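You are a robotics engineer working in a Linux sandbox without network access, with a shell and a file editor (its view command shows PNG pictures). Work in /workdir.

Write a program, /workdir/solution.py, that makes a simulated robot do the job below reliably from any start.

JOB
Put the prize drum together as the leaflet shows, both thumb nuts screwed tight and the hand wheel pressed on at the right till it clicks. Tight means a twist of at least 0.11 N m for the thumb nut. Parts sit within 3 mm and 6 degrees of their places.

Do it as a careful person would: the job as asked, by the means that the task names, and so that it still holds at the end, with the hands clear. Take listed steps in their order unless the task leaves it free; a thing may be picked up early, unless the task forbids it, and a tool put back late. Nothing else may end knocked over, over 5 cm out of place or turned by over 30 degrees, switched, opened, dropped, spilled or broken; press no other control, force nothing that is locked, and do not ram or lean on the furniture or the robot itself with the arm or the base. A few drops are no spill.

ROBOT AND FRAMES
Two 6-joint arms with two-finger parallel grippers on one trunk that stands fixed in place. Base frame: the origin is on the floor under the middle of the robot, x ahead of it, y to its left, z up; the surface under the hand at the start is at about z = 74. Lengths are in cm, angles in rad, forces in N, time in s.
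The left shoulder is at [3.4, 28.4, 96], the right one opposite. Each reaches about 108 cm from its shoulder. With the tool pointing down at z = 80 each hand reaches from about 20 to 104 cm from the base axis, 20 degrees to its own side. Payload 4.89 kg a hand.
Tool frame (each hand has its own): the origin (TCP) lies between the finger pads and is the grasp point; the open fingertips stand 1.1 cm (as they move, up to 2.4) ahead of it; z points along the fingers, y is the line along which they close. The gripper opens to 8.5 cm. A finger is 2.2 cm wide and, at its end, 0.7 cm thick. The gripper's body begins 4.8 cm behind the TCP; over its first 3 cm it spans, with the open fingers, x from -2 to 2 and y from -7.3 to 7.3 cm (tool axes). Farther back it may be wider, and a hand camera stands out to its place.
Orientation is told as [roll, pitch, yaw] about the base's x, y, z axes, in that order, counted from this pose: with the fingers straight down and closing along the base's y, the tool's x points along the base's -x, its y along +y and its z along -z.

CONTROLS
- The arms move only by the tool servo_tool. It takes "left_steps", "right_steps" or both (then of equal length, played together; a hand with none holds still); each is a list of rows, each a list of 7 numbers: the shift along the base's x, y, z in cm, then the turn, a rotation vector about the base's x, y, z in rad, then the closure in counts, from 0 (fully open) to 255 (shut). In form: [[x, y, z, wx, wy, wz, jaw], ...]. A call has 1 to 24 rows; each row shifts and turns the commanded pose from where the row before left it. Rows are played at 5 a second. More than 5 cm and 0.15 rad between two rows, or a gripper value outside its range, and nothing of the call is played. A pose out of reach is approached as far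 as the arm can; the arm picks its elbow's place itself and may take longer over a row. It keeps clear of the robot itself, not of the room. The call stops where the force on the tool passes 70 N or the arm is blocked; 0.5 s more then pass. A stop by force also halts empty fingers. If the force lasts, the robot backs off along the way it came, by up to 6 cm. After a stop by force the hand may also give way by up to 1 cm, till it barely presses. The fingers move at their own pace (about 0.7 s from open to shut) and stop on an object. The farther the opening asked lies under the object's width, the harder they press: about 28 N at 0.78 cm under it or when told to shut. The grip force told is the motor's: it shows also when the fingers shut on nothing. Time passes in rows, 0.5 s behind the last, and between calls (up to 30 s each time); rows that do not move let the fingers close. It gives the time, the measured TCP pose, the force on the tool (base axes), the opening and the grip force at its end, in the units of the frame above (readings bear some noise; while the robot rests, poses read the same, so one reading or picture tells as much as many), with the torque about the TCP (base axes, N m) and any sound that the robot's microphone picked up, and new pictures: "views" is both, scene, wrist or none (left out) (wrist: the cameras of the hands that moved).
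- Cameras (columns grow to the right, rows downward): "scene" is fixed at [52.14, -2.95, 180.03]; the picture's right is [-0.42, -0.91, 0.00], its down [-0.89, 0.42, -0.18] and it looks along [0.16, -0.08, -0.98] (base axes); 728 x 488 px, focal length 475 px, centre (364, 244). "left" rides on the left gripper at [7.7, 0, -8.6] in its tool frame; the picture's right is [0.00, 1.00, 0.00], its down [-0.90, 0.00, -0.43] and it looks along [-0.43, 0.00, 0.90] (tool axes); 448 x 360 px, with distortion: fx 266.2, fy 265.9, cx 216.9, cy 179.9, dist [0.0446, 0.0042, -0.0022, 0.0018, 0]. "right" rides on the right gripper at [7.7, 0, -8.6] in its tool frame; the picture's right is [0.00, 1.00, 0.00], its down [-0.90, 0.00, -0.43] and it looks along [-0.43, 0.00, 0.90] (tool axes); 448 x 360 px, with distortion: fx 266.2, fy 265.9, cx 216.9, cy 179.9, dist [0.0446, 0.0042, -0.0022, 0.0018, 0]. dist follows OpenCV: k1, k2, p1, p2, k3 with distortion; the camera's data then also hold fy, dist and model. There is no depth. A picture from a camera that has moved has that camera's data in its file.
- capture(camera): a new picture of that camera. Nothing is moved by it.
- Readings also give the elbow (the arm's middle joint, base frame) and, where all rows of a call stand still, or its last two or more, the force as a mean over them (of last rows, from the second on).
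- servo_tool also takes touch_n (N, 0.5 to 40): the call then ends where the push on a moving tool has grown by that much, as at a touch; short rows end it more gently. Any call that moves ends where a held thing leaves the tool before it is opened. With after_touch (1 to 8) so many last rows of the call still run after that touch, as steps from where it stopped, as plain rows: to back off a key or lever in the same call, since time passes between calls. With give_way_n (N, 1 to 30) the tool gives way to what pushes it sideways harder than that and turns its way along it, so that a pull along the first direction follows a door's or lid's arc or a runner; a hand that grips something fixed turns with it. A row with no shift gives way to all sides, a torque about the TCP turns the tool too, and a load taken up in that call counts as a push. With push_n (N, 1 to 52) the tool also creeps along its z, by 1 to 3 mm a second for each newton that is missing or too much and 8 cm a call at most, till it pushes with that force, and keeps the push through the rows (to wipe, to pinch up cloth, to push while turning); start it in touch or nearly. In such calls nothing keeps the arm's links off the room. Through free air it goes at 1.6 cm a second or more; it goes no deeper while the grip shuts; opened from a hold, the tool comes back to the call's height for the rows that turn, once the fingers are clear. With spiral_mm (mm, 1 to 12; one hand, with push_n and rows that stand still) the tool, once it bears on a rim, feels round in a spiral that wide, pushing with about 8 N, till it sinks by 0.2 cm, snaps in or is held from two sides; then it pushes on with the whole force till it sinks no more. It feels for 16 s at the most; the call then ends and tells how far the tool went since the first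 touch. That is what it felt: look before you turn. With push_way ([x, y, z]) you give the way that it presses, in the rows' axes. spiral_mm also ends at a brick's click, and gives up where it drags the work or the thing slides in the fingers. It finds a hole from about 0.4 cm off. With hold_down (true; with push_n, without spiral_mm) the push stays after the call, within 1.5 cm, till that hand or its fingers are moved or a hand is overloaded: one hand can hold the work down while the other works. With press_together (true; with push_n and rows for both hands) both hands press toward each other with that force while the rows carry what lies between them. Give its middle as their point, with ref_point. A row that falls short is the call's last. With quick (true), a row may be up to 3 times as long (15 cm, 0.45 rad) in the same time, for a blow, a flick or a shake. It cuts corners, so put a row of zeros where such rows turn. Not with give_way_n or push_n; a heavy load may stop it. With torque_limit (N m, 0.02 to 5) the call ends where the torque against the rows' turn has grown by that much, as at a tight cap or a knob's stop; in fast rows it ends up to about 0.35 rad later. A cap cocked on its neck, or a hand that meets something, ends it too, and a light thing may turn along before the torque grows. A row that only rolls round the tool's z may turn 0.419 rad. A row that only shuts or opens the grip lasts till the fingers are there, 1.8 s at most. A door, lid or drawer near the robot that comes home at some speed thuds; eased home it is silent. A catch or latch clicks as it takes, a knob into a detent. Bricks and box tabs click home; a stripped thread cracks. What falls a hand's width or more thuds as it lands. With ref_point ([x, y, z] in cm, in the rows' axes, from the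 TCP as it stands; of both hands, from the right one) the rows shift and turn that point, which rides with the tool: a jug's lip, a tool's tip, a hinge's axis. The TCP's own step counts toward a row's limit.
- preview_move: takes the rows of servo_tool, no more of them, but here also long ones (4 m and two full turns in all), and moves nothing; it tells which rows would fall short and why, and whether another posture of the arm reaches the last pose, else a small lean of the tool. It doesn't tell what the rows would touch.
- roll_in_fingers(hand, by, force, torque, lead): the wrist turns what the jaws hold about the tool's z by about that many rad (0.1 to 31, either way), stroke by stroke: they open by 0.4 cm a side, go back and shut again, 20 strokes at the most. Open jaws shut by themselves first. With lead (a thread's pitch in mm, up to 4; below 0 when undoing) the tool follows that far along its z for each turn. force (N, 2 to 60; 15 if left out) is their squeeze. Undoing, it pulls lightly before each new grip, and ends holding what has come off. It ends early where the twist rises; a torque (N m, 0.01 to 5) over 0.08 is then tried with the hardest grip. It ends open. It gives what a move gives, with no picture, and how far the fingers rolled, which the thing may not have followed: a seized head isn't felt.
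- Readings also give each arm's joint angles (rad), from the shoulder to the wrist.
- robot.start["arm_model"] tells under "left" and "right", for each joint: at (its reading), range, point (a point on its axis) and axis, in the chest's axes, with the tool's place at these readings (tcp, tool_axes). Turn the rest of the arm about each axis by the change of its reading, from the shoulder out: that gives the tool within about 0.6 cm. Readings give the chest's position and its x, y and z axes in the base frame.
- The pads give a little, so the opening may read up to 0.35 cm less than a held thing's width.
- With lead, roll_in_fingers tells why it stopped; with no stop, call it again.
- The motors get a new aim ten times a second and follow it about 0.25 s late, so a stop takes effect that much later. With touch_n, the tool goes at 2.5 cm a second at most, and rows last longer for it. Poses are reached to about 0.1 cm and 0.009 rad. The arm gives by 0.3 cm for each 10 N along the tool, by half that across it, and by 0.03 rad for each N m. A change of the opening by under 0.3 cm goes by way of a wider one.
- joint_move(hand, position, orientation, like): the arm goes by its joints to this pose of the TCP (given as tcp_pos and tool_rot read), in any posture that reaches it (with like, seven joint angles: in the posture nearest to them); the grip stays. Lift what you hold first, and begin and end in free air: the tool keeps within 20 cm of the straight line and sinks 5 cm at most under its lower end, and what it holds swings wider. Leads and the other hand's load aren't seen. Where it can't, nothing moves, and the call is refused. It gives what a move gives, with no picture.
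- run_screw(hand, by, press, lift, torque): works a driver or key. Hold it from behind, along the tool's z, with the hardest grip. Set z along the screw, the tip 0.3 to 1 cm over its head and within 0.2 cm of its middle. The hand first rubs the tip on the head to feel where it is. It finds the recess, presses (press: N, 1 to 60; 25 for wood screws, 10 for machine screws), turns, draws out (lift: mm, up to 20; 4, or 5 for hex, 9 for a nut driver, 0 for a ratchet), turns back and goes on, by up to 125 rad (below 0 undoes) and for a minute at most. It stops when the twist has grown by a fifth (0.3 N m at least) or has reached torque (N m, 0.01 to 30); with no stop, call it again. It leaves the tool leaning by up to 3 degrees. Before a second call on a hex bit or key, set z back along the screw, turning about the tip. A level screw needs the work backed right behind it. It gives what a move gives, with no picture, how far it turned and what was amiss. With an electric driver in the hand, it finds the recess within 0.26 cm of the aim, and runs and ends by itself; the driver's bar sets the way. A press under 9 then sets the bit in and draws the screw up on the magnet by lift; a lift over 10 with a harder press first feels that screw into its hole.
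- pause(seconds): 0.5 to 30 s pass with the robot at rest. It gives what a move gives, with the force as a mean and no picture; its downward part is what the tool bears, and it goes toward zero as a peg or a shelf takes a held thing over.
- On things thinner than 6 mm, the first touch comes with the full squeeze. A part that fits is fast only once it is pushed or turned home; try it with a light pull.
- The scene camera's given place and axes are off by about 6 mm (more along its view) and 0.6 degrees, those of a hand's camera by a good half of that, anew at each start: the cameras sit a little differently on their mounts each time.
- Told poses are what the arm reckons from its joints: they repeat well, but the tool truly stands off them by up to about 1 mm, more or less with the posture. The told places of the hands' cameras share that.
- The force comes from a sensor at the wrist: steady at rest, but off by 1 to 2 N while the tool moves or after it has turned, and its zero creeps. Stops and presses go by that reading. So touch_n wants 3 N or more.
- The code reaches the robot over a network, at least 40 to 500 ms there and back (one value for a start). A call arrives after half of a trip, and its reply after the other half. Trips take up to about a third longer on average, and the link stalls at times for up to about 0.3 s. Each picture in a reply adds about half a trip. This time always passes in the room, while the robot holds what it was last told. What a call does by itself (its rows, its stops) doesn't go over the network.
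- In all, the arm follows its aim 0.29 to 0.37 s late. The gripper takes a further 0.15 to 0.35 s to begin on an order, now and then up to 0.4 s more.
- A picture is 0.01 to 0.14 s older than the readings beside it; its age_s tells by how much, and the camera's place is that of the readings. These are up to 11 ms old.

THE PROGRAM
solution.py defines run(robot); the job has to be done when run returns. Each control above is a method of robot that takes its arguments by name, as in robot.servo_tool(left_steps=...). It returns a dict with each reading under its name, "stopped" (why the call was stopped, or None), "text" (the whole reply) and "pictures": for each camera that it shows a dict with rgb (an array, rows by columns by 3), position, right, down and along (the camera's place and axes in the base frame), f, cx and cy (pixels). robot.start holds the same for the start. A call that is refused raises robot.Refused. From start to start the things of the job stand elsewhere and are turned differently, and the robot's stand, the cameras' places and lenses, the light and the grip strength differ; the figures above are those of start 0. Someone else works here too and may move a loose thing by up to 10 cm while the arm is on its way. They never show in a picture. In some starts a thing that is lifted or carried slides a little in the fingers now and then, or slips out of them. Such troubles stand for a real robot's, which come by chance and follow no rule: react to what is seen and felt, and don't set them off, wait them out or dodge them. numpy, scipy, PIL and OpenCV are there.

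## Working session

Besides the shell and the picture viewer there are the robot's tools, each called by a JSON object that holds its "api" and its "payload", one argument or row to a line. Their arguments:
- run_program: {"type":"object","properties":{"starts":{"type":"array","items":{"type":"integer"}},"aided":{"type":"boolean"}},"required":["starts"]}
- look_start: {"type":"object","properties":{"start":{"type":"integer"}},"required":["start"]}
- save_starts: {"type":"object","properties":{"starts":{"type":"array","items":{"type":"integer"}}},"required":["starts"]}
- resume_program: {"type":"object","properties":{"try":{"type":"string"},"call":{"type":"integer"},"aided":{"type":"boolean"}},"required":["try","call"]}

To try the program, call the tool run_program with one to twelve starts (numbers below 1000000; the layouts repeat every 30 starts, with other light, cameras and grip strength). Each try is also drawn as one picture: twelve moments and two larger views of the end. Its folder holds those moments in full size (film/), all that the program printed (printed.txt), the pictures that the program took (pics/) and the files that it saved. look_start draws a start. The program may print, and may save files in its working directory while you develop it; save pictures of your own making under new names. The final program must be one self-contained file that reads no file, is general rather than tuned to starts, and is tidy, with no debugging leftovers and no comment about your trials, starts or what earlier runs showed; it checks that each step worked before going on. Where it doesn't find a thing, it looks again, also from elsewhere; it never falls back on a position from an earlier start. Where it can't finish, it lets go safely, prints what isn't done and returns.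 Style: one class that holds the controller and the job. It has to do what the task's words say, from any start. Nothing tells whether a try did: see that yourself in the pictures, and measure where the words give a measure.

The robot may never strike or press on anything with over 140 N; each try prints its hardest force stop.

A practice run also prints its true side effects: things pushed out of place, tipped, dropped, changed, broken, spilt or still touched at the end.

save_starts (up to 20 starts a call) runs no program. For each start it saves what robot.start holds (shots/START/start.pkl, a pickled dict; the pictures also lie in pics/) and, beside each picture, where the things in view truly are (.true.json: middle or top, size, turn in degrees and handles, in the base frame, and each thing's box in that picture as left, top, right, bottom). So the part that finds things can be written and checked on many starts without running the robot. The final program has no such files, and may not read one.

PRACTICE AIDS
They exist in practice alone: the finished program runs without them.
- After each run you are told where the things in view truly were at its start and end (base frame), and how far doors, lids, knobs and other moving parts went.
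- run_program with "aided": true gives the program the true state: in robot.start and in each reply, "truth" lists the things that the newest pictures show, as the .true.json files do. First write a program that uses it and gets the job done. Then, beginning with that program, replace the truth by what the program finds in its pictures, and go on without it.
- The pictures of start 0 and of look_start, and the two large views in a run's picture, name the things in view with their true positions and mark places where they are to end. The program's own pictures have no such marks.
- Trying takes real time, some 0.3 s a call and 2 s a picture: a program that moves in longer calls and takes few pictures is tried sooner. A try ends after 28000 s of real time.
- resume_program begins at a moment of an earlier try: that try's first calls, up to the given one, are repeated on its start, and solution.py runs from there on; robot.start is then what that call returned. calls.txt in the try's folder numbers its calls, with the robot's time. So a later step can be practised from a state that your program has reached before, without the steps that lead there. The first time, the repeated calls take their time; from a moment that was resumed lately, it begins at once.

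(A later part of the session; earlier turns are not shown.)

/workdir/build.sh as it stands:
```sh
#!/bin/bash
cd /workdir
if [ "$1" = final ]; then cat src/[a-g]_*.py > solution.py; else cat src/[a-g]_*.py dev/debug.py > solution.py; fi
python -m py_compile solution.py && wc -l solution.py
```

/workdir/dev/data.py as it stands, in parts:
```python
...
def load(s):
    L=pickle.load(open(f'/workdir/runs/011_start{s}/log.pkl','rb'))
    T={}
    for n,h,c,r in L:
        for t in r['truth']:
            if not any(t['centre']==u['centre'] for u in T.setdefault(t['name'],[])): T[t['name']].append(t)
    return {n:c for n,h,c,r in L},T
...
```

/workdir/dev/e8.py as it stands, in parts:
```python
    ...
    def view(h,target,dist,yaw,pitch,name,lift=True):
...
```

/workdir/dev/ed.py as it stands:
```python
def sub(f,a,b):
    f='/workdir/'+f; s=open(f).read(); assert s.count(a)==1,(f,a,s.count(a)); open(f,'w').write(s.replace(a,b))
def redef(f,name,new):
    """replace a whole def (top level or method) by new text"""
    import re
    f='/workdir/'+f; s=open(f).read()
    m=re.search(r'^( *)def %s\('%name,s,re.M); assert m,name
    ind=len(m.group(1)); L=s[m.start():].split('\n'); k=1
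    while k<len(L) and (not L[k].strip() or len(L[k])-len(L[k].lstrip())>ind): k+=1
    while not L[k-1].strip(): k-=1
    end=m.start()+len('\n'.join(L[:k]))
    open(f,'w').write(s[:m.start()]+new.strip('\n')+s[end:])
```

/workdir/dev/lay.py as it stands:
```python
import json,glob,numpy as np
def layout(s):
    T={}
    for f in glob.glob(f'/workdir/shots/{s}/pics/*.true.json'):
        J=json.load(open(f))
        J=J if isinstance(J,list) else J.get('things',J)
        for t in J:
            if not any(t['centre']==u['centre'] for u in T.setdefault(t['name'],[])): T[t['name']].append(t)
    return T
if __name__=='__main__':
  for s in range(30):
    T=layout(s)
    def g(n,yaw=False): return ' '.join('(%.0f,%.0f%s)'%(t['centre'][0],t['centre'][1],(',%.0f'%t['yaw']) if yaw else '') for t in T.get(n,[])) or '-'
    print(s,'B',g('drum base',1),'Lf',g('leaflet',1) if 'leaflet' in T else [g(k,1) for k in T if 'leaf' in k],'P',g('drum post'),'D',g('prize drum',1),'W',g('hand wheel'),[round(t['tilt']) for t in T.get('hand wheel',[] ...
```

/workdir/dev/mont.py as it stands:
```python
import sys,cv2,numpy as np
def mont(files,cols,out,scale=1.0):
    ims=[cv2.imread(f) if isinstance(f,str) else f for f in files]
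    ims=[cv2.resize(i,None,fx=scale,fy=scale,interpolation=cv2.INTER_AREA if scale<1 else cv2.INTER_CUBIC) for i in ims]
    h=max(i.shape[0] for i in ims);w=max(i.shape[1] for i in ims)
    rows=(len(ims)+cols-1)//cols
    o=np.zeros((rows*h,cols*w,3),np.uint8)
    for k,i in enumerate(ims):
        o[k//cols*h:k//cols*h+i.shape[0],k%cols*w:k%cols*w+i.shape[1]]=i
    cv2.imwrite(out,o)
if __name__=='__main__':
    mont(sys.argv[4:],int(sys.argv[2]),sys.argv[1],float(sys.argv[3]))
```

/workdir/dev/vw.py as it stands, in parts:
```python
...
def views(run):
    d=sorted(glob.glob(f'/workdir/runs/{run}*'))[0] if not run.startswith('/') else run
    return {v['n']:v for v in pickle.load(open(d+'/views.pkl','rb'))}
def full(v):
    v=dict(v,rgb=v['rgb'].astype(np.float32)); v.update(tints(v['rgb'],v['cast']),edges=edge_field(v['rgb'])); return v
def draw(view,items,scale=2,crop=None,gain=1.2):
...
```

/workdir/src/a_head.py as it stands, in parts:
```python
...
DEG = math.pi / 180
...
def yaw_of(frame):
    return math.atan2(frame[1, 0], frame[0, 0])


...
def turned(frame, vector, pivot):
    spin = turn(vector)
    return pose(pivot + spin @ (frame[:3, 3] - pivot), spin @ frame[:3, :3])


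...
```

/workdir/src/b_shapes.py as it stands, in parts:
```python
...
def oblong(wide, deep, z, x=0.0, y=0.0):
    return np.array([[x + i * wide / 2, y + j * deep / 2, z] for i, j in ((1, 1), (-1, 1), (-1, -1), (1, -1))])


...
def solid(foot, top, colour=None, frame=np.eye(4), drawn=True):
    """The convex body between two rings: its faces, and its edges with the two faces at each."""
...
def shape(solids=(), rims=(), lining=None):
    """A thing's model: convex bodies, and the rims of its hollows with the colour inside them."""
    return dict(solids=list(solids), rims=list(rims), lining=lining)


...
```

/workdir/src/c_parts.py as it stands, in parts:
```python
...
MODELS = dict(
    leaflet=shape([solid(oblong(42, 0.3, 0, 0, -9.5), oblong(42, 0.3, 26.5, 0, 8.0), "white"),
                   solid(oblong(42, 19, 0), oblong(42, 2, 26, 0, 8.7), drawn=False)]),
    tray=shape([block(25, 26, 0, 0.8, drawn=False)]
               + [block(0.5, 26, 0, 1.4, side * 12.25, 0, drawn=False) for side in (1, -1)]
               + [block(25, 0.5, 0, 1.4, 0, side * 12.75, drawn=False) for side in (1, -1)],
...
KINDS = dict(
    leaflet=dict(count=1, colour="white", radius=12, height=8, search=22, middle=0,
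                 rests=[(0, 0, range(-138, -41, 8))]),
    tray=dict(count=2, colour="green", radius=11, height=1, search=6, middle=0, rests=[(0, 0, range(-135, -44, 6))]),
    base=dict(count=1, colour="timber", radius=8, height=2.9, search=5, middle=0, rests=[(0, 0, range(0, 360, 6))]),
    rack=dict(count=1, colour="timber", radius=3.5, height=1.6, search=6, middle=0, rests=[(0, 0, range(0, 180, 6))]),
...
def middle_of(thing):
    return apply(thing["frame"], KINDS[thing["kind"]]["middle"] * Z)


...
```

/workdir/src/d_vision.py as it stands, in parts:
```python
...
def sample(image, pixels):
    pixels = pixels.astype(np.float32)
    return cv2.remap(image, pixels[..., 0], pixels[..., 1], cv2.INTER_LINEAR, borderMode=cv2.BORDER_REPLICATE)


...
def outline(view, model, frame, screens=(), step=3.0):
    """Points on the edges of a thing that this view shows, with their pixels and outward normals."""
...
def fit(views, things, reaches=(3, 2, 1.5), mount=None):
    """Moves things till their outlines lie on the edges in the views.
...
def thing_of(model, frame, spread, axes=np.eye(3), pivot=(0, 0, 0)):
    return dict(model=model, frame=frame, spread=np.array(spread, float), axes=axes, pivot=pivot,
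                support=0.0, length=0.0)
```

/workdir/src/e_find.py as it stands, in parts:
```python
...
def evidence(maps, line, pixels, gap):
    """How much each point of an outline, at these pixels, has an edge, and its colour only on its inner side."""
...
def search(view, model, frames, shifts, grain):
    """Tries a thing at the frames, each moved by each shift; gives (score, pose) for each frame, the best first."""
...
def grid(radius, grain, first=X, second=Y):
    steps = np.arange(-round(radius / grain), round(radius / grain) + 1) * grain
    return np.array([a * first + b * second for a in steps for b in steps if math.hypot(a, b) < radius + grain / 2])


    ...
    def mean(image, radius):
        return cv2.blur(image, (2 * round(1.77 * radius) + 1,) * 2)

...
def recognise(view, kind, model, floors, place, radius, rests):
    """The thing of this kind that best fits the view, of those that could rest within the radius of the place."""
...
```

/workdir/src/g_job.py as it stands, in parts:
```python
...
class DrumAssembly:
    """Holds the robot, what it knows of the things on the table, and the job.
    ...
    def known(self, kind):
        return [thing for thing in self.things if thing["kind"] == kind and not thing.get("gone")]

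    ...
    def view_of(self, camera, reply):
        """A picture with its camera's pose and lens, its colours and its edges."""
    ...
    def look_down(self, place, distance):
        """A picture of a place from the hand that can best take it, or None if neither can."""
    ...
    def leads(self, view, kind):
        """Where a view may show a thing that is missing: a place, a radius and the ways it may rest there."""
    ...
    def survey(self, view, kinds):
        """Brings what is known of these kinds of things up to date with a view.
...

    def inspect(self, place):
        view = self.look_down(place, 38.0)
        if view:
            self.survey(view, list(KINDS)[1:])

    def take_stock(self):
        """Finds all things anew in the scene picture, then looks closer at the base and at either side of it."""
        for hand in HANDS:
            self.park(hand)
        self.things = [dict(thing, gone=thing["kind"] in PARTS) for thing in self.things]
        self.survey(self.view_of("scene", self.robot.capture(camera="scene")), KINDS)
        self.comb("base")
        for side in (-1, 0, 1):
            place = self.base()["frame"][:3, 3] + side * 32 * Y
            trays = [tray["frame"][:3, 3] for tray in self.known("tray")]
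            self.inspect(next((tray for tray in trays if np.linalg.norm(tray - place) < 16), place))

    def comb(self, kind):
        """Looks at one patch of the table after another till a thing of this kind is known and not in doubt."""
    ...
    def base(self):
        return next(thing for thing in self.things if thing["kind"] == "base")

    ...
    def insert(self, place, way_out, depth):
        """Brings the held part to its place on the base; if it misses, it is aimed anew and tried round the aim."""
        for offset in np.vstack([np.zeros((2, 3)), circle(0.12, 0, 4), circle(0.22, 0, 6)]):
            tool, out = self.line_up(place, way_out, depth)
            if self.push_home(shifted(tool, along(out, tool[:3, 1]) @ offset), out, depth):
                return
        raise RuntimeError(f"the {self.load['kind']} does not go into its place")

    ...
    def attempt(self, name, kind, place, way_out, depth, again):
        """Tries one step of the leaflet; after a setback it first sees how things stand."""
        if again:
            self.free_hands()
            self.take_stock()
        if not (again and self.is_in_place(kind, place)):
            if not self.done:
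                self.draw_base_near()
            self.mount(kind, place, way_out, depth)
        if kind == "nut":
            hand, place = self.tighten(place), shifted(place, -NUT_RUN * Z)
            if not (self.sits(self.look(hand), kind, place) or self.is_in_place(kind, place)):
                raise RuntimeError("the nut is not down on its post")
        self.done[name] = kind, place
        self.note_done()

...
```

```bash
cd /workdir && python - <<'EOF'
import sys; sys.path.insert(0,'dev')
from ed import *
redef('src/e_find.py','judge','''
def judge(view, thing):
    """Rates a fitted thing: its "match" is the mean evidence on its outline, its "merit" also grows with its length."""
    line = outline(view, thing["model"], thing["frame"])
    scores = evidence(view, line, line["pixels"][None], 2)[0] if len(line["points"]) else np.zeros(0)
    length, brass = line["weights"].sum(), (line["pixels"] - line["normals"])[line["colours"] == "yellow"]
    thing["match"] = scores @ line["weights"] / (length + 4)
    thing["merit"] = (thing["match"] + thing["support"] - 0.8) * math.sqrt(length)
    thing["shows_brass"] = len(brass) > 0 and sample(view["yellow"], brass[None]).mean() > 0.08
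    return thing
''')
redef('src/e_find.py','convincing','''
def convincing(thing, foreseen):
    """Whether a fitted thing is really there.  A post has nearly the table's colour: its outline and stud must tell."""
    if thing["kind"] != "post":
        return thing["match"] > 0.8 and thing["support"] > 0.45
    if foreseen and thing["frame"][2, 2] > 0.9:
        return thing["match"] > 0.33 and thing["support"] > 0.55
    return thing["match"] > 0.55 and thing["support"] > (0.72 if thing["shows_brass"] else 0.85)
''')
EOF
cat > dev/p3.py <<'EOF'
# leaflet detection in all scene pictures
import sys; sys.path.insert(0,'/workdir/dev')
from vw import *
import json,os
class R: pass
def test(name,v,t):
    J=DrumAssembly.__new__(DrumAssembly); J.things=[]; J.refuted=[]; J.expected={k:KINDS[k]['count'] for k in KINDS}; J.models=dict(MODELS)
    J.survey(v,['leaflet']); k=J.known('leaflet')
    if not k:
        L=[recognise(v,'leaflet',MODELS['leaflet'],[],*l) for l in J.leads(v,'leaflet')]
        print(name,'MISSING',t and t['centre'],[(middle_of(x),round(x['match'],2),round(x['support'],2)) for x in L if x])
    else:
        k=k[0]; e=t and middle_of(k)[:2]-t['centre'][:2]
        if t is None or np.linalg.norm(e)>3 or k['match']<0.95: print(name,e,t and round(yaw_of(k['frame'])/DEG-t['yaw']),'m%.2f s%.2f'%(k['match'],k['support']))
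for s in range(30):
    st=pickle.load(open(f'/workdir/shots/{s}/start.pkl','rb')); r=R(); r.start=st
    J=DrumAssembly(r); v=J.view_of('scene',st)
    T=json.load(open(f'/workdir/shots/{s}/pics/000_scene.true.json')); T=T if isinstance(T,list) else T['things']
    test('shot%d'%s,v,next((t for t in T if 'leaflet' in t['name']),None))
for d in sorted(glob.glob('/workdir/runs/01[2678]*')):
    V=views(d); v=next(v for v in V.values() if v['name']=='scene'); v=full(v); v['number']=1
    test(os.path.basename(d),v,next((t for n in V for t in V[n]['truth'] or [] if 'leaflet' in t['name']),None))
EOF
python dev/p3.py
```

```text
shot0 None None m1.38 s0.70
shot1 None None m1.12 s0.64
shot3 None None m0.95 s0.57
shot4 [ 1.53 -0.84] -3 m0.85 s0.53
shot8 None None m1.08 s0.57
shot9 [1.45 0.76] 1 m0.93 s0.70
shot10 None None m1.01 s0.65
shot11 [-3.02  2.01] 1 m1.13 s0.51
shot12 None None m1.10 s0.61
shot14 [-1.76 -0.42] 2 m0.93 s0.51
shot15 [-4.69  0.51] -1 m1.02 s0.49
shot16 None None m1.00 s0.51
shot17 None None m0.85 s0.45
shot18 None None m1.82 s0.91
shot19 None None m1.16 s0.74
shot20 MISSING None [(array([ 93.41, -11.97,  74.  ]), np.float64(1.02), np.float64(0.39)), (array([ 93.42, -11.97,  74.  ]), np.float64(1.02), np.float64(0.4)), (array([ 66.8, -18.1,  74. ]), np.float64(0.26), np.float64(0.29)), (array([54.41, 41.97, 74.  ]), np.float64(0.28), np.float64(0.35))]
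shot21 None None m1.08 s0.57
shot22 [ 0.61 -0.14] 1 m0.86 s0.54
shot23 None None m1.44 s0.87
shot24 [-0.01 -0.89] 0 m0.81 s0.55
shot25 None None m1.42 s0.89
shot27 None None m0.86 s0.71
shot29 None None m1.86 s0.93Traceback (most recent call last):
  File "/workdir/dev/p3.py", line 21, in <module>
    V=views(d); v=next(v for v in V.values() if v['name']=='scene'); v=full(v); v['number']=1
  File "/workdir/dev/vw.py", line 8, in views
    return {v['n']:v for v in pickle.load(open(d+'/views.pkl','rb'))}
                                          ~~~~^^^^^^^^^^^^^^^^^^^^^
FileNotFoundError: [Errno 2] No such file or directory: '/workdir/runs/012_start31/views.pkl'
```

```bash
cd /workdir && cat > /tmp/l.py <<'EOF'
exec(open('/workdir/dev/p3.py').read().split('def test')[0])
ims=[]
for s in (20,17,15,24):
    st=pickle.load(open(f'/workdir/shots/{s}/start.pkl','rb')); r=R(); r.start=st
    J=DrumAssembly(r); v=J.view_of('scene',st); v['n']=s
    L=[recognise(v,'leaflet',MODELS['leaflet'],[],*l) for l in J.leads(v,'leaflet')][:1]
    ims.append(draw(v,[(x['model'],x['frame']) for x in L],1.0))
mont(ims,2,'/workdir/v/m.png',1)
EOF
python /tmp/l.py
```

```text
(no output)
```

View /workdir/v/m.png

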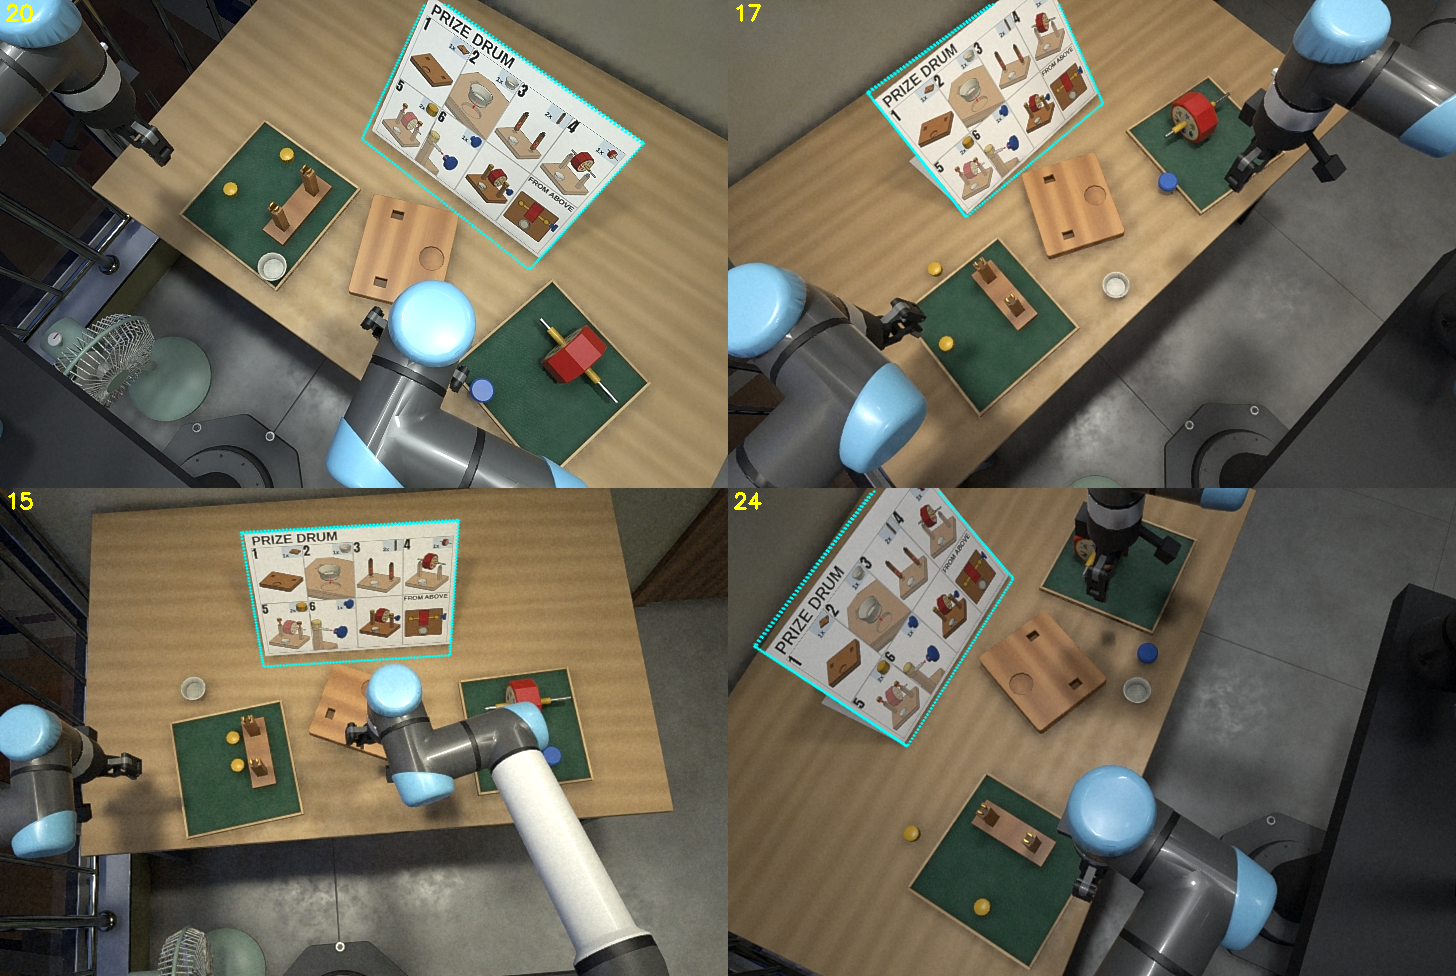

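```bash
cd /workdir && cat > /tmp/l.py <<'EOF'
exec(open('/workdir/dev/p3.py').read().split('def test')[0])
D=[]
for s in range(30):
    st=pickle.load(open(f'/workdir/shots/{s}/start.pkl','rb')); r=R(); r.start=st
    J=DrumAssembly(r); v=J.view_of('scene',st); v['n']=s
    T=json.load(open(f'/workdir/shots/{s}/pics/000_scene.true.json')); T=T if isinstance(T,list) else T['things']
    t=next((t for t in T if 'leaflet' in t['name']),None)
    x=recognise(v,'leaflet',MODELS['leaflet'],[],*J.leads(v,'leaflet')[0])
    if x: D.append((v,x['frame'],t))
for top,z0 in ((8,0),(6.5,0),(5.5,0),(4.5,0),(3.5,0),(2.5,0),(5.5,1),(6.5,1)):
    m=shape([solid(oblong(42, 0.3, z0, 0, -9.5), oblong(42, 0.3, 26.5, 0, top), "white")])
    S=[];E=[]
    for v,f,t in D:
        fr=search(v,m,[turned(f,Z*a*DEG,f[:3,3]) for a in (-3,-1.5,0,1.5,3)],grid(5,0.5),0.5)[0][1]
        th=thing_of(m,fr,(1, 1, 0.1, 0.01, 0.01, 0.1)); fit([v],[th]); judge(v,th); S.append((th['match'],th['support']))
        if t: E.append(th['frame'][:2,3]-t['centre'][:2])
    print(top,z0,np.mean(S,0),np.min(S,0),np.mean(E,0),np.std(E,0))
EOF
python /tmp/l.py
```

```text
8 0 [0.99 0.58] [0.27 0.23] [-14.59 -11.57] [27.14 15.32]
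6.5 0 [1.09 0.63] [0.27 0.23] [-13.95 -11.98] [27.11 15.78]
5.5 0 [1.21 0.68] [0.28 0.22] [-13.42 -11.96] [26.98 15.71]
4.5 0 [1.05 0.62] [0.31 0.23] [-12.96 -11.72] [26.89 15.72]
3.5 0 [0.94 0.55] [0.29 0.21] [-11.98 -11.93] [26.65 15.98]
2.5 0 [0.91 0.58] [0.29 0.23] [-12.89 -12.15] [27.56 16.04]
5.5 1 [1.19 0.65] [0.3  0.24] [-13.81 -11.8 ] [26.71 15.56]
6.5 1 [1.2  0.65] [0.27 0.23] [-14.52 -11.51] [27.7  15.51]
```

```bash
cd /workdir && python - <<'EOF'
s=open('/tmp/l.py').read()
s=s.replace("x=recognise(v,'leaflet',MODELS['leaflet'],[],*J.leads(v,'leaflet')[0])","x=max(filter(None,[recognise(v,'leaflet',MODELS['leaflet'],[],*l) for l in J.leads(v,'leaflet')]),key=lambda x:x['match'])")
s=s.replace("for top,z0 in ((8,0),(6.5,0),(5.5,0),(4.5,0),(3.5,0),(2.5,0),(5.5,1),(6.5,1)):","for top,z0,w in ((6,0,42),(5.5,0,42),(5,0,42),(5.5,0.5,42),(6,0.5,42),(5.5,0,41.5),(5.5,0.5,41.5)):").replace("oblong(42,","oblong(w,").replace("print(top,z0,","print(top,z0,w,")
open('/tmp/l.py','w').write(s)
EOF
python /tmp/l.py
```

```text
6 0 42 [1.48 0.78] [1.13 0.58] [0.64 0.02] [1.11 0.96]
5.5 0 42 [1.52 0.81] [1.13 0.64] [ 0.62 -0.01] [1.12 0.97]
5 0 42 [1.49 0.78] [0.78 0.51] [0.66 0.02] [1.2  0.95]
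5.5 0.5 42 [1.52 0.78] [1.06 0.62] [0.38 0.04] [1.13 0.96]
6 0.5 42 [1.53 0.79] [1.13 0.62] [0.41 0.  ] [1.11 0.98]
5.5 0 41.5 [1.39 0.8 ] [1.09 0.62] [0.63 0.12] [1.15 1.02]
5.5 0.5 41.5 [1.43 0.81] [1.03 0.64] [0.36 0.1 ] [1.13 1.08]
```

```bash
cd /workdir && python - <<'EOF'
import sys; sys.path.insert(0,'dev')
from ed import *
sub('src/c_parts.py','oblong(42, 0.3, 26.5, 0, 8.0), "white")','oblong(42, 0.3, 26.5, 0, 5.5), "white")')
sub('src/c_parts.py','oblong(42, 2, 26, 0, 8.7)','oblong(42, 2, 26, 0, 6.3)')
sub('src/g_job.py','''    def inspect(self, place):
        view = self.look_down(place, 38.0)
        if view:
            self.survey(view, list(KINDS)[1:])
''','''    def sought(self):
        """The kinds of things to look for.  The leaflet is only kept clear of, so it need be found but once."""
        return [kind for kind in KINDS if kind != "leaflet" or not self.known(kind)]

    def inspect(self, place):
        view = self.look_down(place, 38.0)
        if view:
            self.survey(view, self.sought())
''')
sub('src/g_job.py','''self.robot.capture(camera="scene")), KINDS)
        self.comb("base")
''','''self.robot.capture(camera="scene")), self.sought())
        self.comb("base")
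        if not self.known("leaflet"):
            self.inspect(self.base()["frame"][:3, 3] + 12 * X + 8 * Z)
''')
sub('src/g_job.py','''        try:
            self.take_stock()
''','''        self.survey(self.view_of("scene", self.robot.start), ["leaflet"])
        try:
            self.take_stock()
''')
EOF
sed -i "s/glob.glob('\/workdir\/runs\/01\[2678\]\*')/glob.glob('\/workdir\/runs\/01[678]*')/; s/if t is None or np.linalg.norm(e)>3/if t and np.linalg.norm(e)>3/" dev/p3.py; python dev/p3.py; cat dev/t6.py | head -40
```

```text
import sys; sys.path.insert(0,'/workdir/dev')
import glob,pickle,time
exec(''.join(open(f).read() for f in sorted(glob.glob('/workdir/src/[a-g]_*.py'))))
from lay import layout
np.set_printoptions(suppress=True,linewidth=200,precision=2)
class R: pass
def fr(f): return "(%.0f %.0f %.0f z%s)" % (*f[:3, 3], np.round(f[:3, 2], 2))
def world(s):
    r=R(); r.start=pickle.load(open(f'/workdir/shots/{s}/start.pkl','rb')); J=DrumAssembly(r); T=layout(s)
    def add(kind,frame,rest=0): J.things.append(dict(kind=kind,frame=frame,model=MODELS[kind],match=1,support=1,close=True,seen_in=0,rest=KINDS[kind]['rests'][rest]))
    tp=lambda t,z:flat(t['centre'][0],t['centre'][1],z,t['yaw']*DEG)
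    b=T['drum base'][0]; add('base',tp(b,74))
    for n in('drum post tray','drum wheel tray'): add('tray',tp(T[n][0],74) if n in T else flat(T['prize drum'][0]['centre'][0]-4,T['prize drum'][0]['centre'][1],74,-90*DEG))
    add('rack',tp(T['drum post tray'][0],74)@flat(5.5,2,0.8,90*DEG))
    L=T.get('prize drum leaflet'); add('leaflet',tp(L[0],74) if L else flat(b['centre'][0]+30,b['centre'][1],74,-90*DEG))
    for t in T['drum post']: add('post',tp(t,74.8))
    t=T['prize drum'][0]; a=(t['yaw']-244)*DEG; d=np.array([np.cos(a),np.sin(a),0]); add('drum',pose(np.array(t['centre'])-1.15*d,along(d,Z)))
    for k,n in(('nut','thumb nut'),('dish','catch dish'),('wheel','hand wheel')):
        for t in T[n]:
            c=np.array(t['centre']); r=int(t['tilt']>30); add(k,resting(k,KINDS[k]['rests'][r],c[0],c[1],float(floor_under(c,J.things)),(t['yaw']*DEG if r else 0)),r)
    return J
if __name__=='__main__':
  for s in map(int,sys.argv[1:]) if sys.argv[1:] else range(30):
    J=world(s); t0=time.time(); out=f'{s}: '
    for h in HANDS:
        q=posture(h,J.tool(h)[None]); assert np.abs(arm_at(h,q)[0][0]-J.tool(h)).max()<1e-6
    for name,kind,place,way,depth in STEPS:
        base=J.known('base')[0]
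        for i in range(4):
            p=min((J.plan(t,base['frame']@place) for t in J.known(kind)),key=lambda p:p['cost'])
            out+=f"{kind[0]}:{p['hand'][0]}{p['cost']:.1f}/{angle(p['tool'][:3,2],-Z)/DEG:.0f} "
            J.things=[t for t in J.things if t is not p['thing']]
            if p['spot'] is None or p['cost']>=BARRED: break
            out+=f"via r{p['spot']['rest'][0]}{p['spot']['frame'][:2,3].round()} "; J.things.append(p['spot'])
        if kind=='nut': c,h,t=J.turning(base['frame']@place); out+=f"T{h[0]}{c:.1f} "
        base['model']=with_part(base['model'],MODELS[kind],place)
    print(out,round(time.time()-t0,1),flush=True)
```

```bash
cd /workdir && (python dev/t6.py $(seq 0 14) > /tmp/a.txt 2>&1 &); python dev/t6.py $(seq 15 29) > /tmp/b.txt 2>&1; sleep 15; cat /tmp/a.txt /tmp/b.txt | cut -c1-200
```

```text
0: d:l1.3/0 p:r0.8/0 p:l0.8/0 d:r0.7/0 n:r2.6/0 Tr3.0 n:l2.3/0 Tr3.1 w:r1.4/3  1.3
1: d:r1.1/0 p:r0.9/0 p:l0.5/0 d:r0.7/0 n:r1.5/0 Tr3.3 n:l0.9/0 Tr3.3 w:r3.0/45  1.5
Traceback (most recent call last):
  File "/workdir/dev/t6.py", line 34, in <module>
    out+=f"via r{p['spot']['rest'][0]}{p['spot']['frame'][:2,3].round()} "; J.things.append(p['spot'])
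                 ~~~~~~~~~^^^^^^^^
KeyError: 'rest'
15: d:l1.4/15 p:r0.7/0 p:r0.8/0 d:r1.1/0 n:l1.4/0 Tr3.0 n:r1.5/0 Tr2.7 w:r5.7/60  1.3
Traceback (most recent call last):
  File "/workdir/dev/t6.py", line 34, in <module>
    out+=f"via r{p['spot']['rest'][0]}{p['spot']['frame'][:2,3].round()} "; J.things.append(p['spot'])
                 ~~~~~~~~~^^^^^^^^
KeyError: 'rest'
```

```bash
cd /workdir && sed -i "s/via r{p\['spot'\]\['rest'\]\[0\]}/via z{p['spot']['frame'][2,2]:.1f}/" dev/t6.py; (python dev/t6.py $(seq 0 14) > /tmp/a.txt 2>&1 &); python dev/t6.py $(seq 15 29) > /tmp/b.txt 2>&1; sleep 15; cat /tmp/a.txt /tmp/b.txt | cut -c1-200
```

```text
0: d:l1.3/0 p:r0.8/0 p:l0.8/0 d:r0.7/0 n:r2.6/0 Tr3.0 n:l2.3/0 Tr3.1 w:r1.4/3  1.2
1: d:r1.1/0 p:r0.9/0 p:l0.5/0 d:r0.7/0 n:r1.5/0 Tr3.3 n:l0.9/0 Tr3.3 w:r3.0/45  1.6
2: d:l1.1/0 p:l0.6/0 p:l0.8/0 d:r3.9/0 via z0.0[ 65. -44.] d:r0.8/0 n:l1.0/0 Tr3.2 n:l1.8/15 Tr3.0 w:r3.7/30  2.9
3: d:r1.2/0 p:l0.6/0 p:r0.9/0 d:r1.7/0 n:l1.2/0 Tr3.2 n:r1.7/0 Tr2.8 w:r3.0/45  1.6
4: d:l1.1/0 p:r0.6/0 p:r0.6/0 d:r0.9/0 n:l1.1/0 Tr2.7 n:l1.2/0 Tr2.8 w:l4.3/45  1.8
5: d:l1.3/15 p:l0.7/0 p:l0.8/0 d:r0.8/0 n:l1.2/0 Tr2.7 n:l1.4/0 Tr3.0 w:r3.0/45  1.6
6: d:l0.9/0 p:l0.5/0 p:l0.9/15 d:r0.9/0 n:l0.9/0 Tr2.9 n:l1.6/15 Tr2.9 w:r2.9/45  1.5
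7: d:l1.2/0 p:l0.8/0 p:r0.8/0 d:r0.9/0 n:l1.1/0 Tr2.9 n:l1.1/0 Tr3.0 w:r3.0/45  1.6
8: d:r1.1/0 p:l0.5/0 p:l0.6/0 d:r0.9/0 n:l0.9/0 Tr2.7 n:l1.9/15 Tr3.0 w:r3.1/60  1.5
9: d:l0.9/0 p:l0.7/0 p:r0.8/0 d:r1.1/0 n:r1.2/0 Tr3.1 n:l1.9/15 Tr3.2 w:r1.3/18  1.4
10: d:r1.2/0 p:r0.8/0 p:l0.6/0 d:r0.7/0 n:l1.9/15 Tr3.5 n:l0.9/0 Tr3.3 w:r5.3/30 via z0.5[ 68. -46.] w:r1.4/18  4.7
11: d:r1.0/0 p:l0.5/0 p:l0.5/0 d:r3.2/0 n:l1.5/0 Tr3.1 n:l2.4/0 Tr3.0 w:r3.2/45  1.5
12: d:l1.5/15 p:r1.0/0 p:l0.8/0 d:r0.9/0 n:r2.3/15 Tr3.7 n:l2.7/30 Tr3.6 w:r3.2/45  1.0
13: d:l1.0/0 p:l0.7/0 p:l0.8/0 d:r2.5/0 n:l1.2/0 Tr3.1 n:l1.6/0 Tr2.9 w:r4.5/30  1.5
14: d:l1.3/0 p:r0.9/0 p:l0.8/0 d:r0.6/0 n:l2.0/15 Tr3.0 n:l1.5/0 Tr3.4 w:r3.0/45  1.5
15: d:l1.4/15 p:r0.7/0 p:r0.8/0 d:r1.1/0 n:l1.4/0 Tr3.0 n:r1.5/0 Tr2.7 w:r5.7/60  1.4
16: d:l1.1/0 p:l0.7/0 p:l0.8/0 d:r0.9/0 n:l1.7/0 Tr4.5 n:l1.9/0 Tr3.3 w:r5.6/30 via z0.5[ 70. -22.] w:l1.7/18  5.5
17: d:r1.2/0 p:l0.9/15 p:l0.6/0 d:r0.8/0 n:l1.7/15 Tr6.8 n:l1.1/0 Tr3.8 w:r6.3/15 via z0.5[ 59. -37.] w:r1.5/18  5.7
18: d:r1.2/0 p:r0.8/0 p:r1.2/15 d:r0.9/0 n:r1.2/0 Tr3.1 n:r1.2/0 Tr3.5 w:r3.0/45  1.5
19: d:r0.9/0 p:r1.6/15 p:l1.1/15 d:r0.9/15 n:l3.0/30 Tr3.2 n:l1.9/15 Tr3001.6 w:r3.0/45  1.3
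20: d:l1.2/0 p:l0.6/0 p:l0.7/0 d:r0.9/0 n:l1.1/0 Tr3.7 n:l1.1/0 Tr3.2 w:r5.4/30 via z0.5[ 55. -19.] w:r1.4/33  5.4
21: d:l1.3/0 p:l0.4/0 p:l0.5/0 d:r2.3/0 n:l1.0/0 Tr2.9 n:r1.8/0 Tr2.7 w:r3.0/45  1.8
22: d:l1.0/0 p:l0.7/0 p:l0.8/0 d:r0.6/0 n:l1.0/0 Tr2.7 n:l1.1/0 Tr3.2 w:r3.8/45  1.8
23: d:r1.1/0 p:r1.0/0 p:r1.3/15 d:r0.9/0 n:r2.0/15 Tr4.0 n:l2.3/15 Tr4.1 w:r4.5/30  1.2
24: d:r0.9/0 p:l0.5/0 p:r1.3/15 d:r0.8/0 n:l1.1/0 Tr2.9 n:l2.7/30 Tr3.0 w:r2.8/45  1.5
25: d:r1.0/0 p:l0.7/0 p:l1.1/0 d:r2.5/0 n:l1.2/0 Tr3.3 n:r1.2/0 Tr3.0 w:l3.5/45  1.2
26: d:r1.1/0 p:r1.0/0 p:l0.8/15 d:r0.7/0 n:r2.0/15 Tr3.2 n:l1.8/15 Tr3.2 w:r3.1/45  0.8
27: d:l1.0/0 p:l0.7/0 p:l0.8/0 d:r0.9/0 n:l1.2/0 Tr3.1 n:l1.4/0 Tr3.4 w:r5.0/60  1.1
28: d:l1.1/0 p:l0.7/0 p:l0.7/0 d:r0.8/0 n:l1.1/0 Tr3.3 n:l1.8/0 Tr3.2 w:r4.1/60  1.0
29: d:l1.0/0 p:l0.7/0 p:l0.8/0 d:r1.0/0 n:l1.2/0 Tr3.5 n:l1.1/0 Tr3.2 w:r6.9/60  0.9
```

```bash
cd /workdir && ./build.sh
```

```text
1523 solution.py
```

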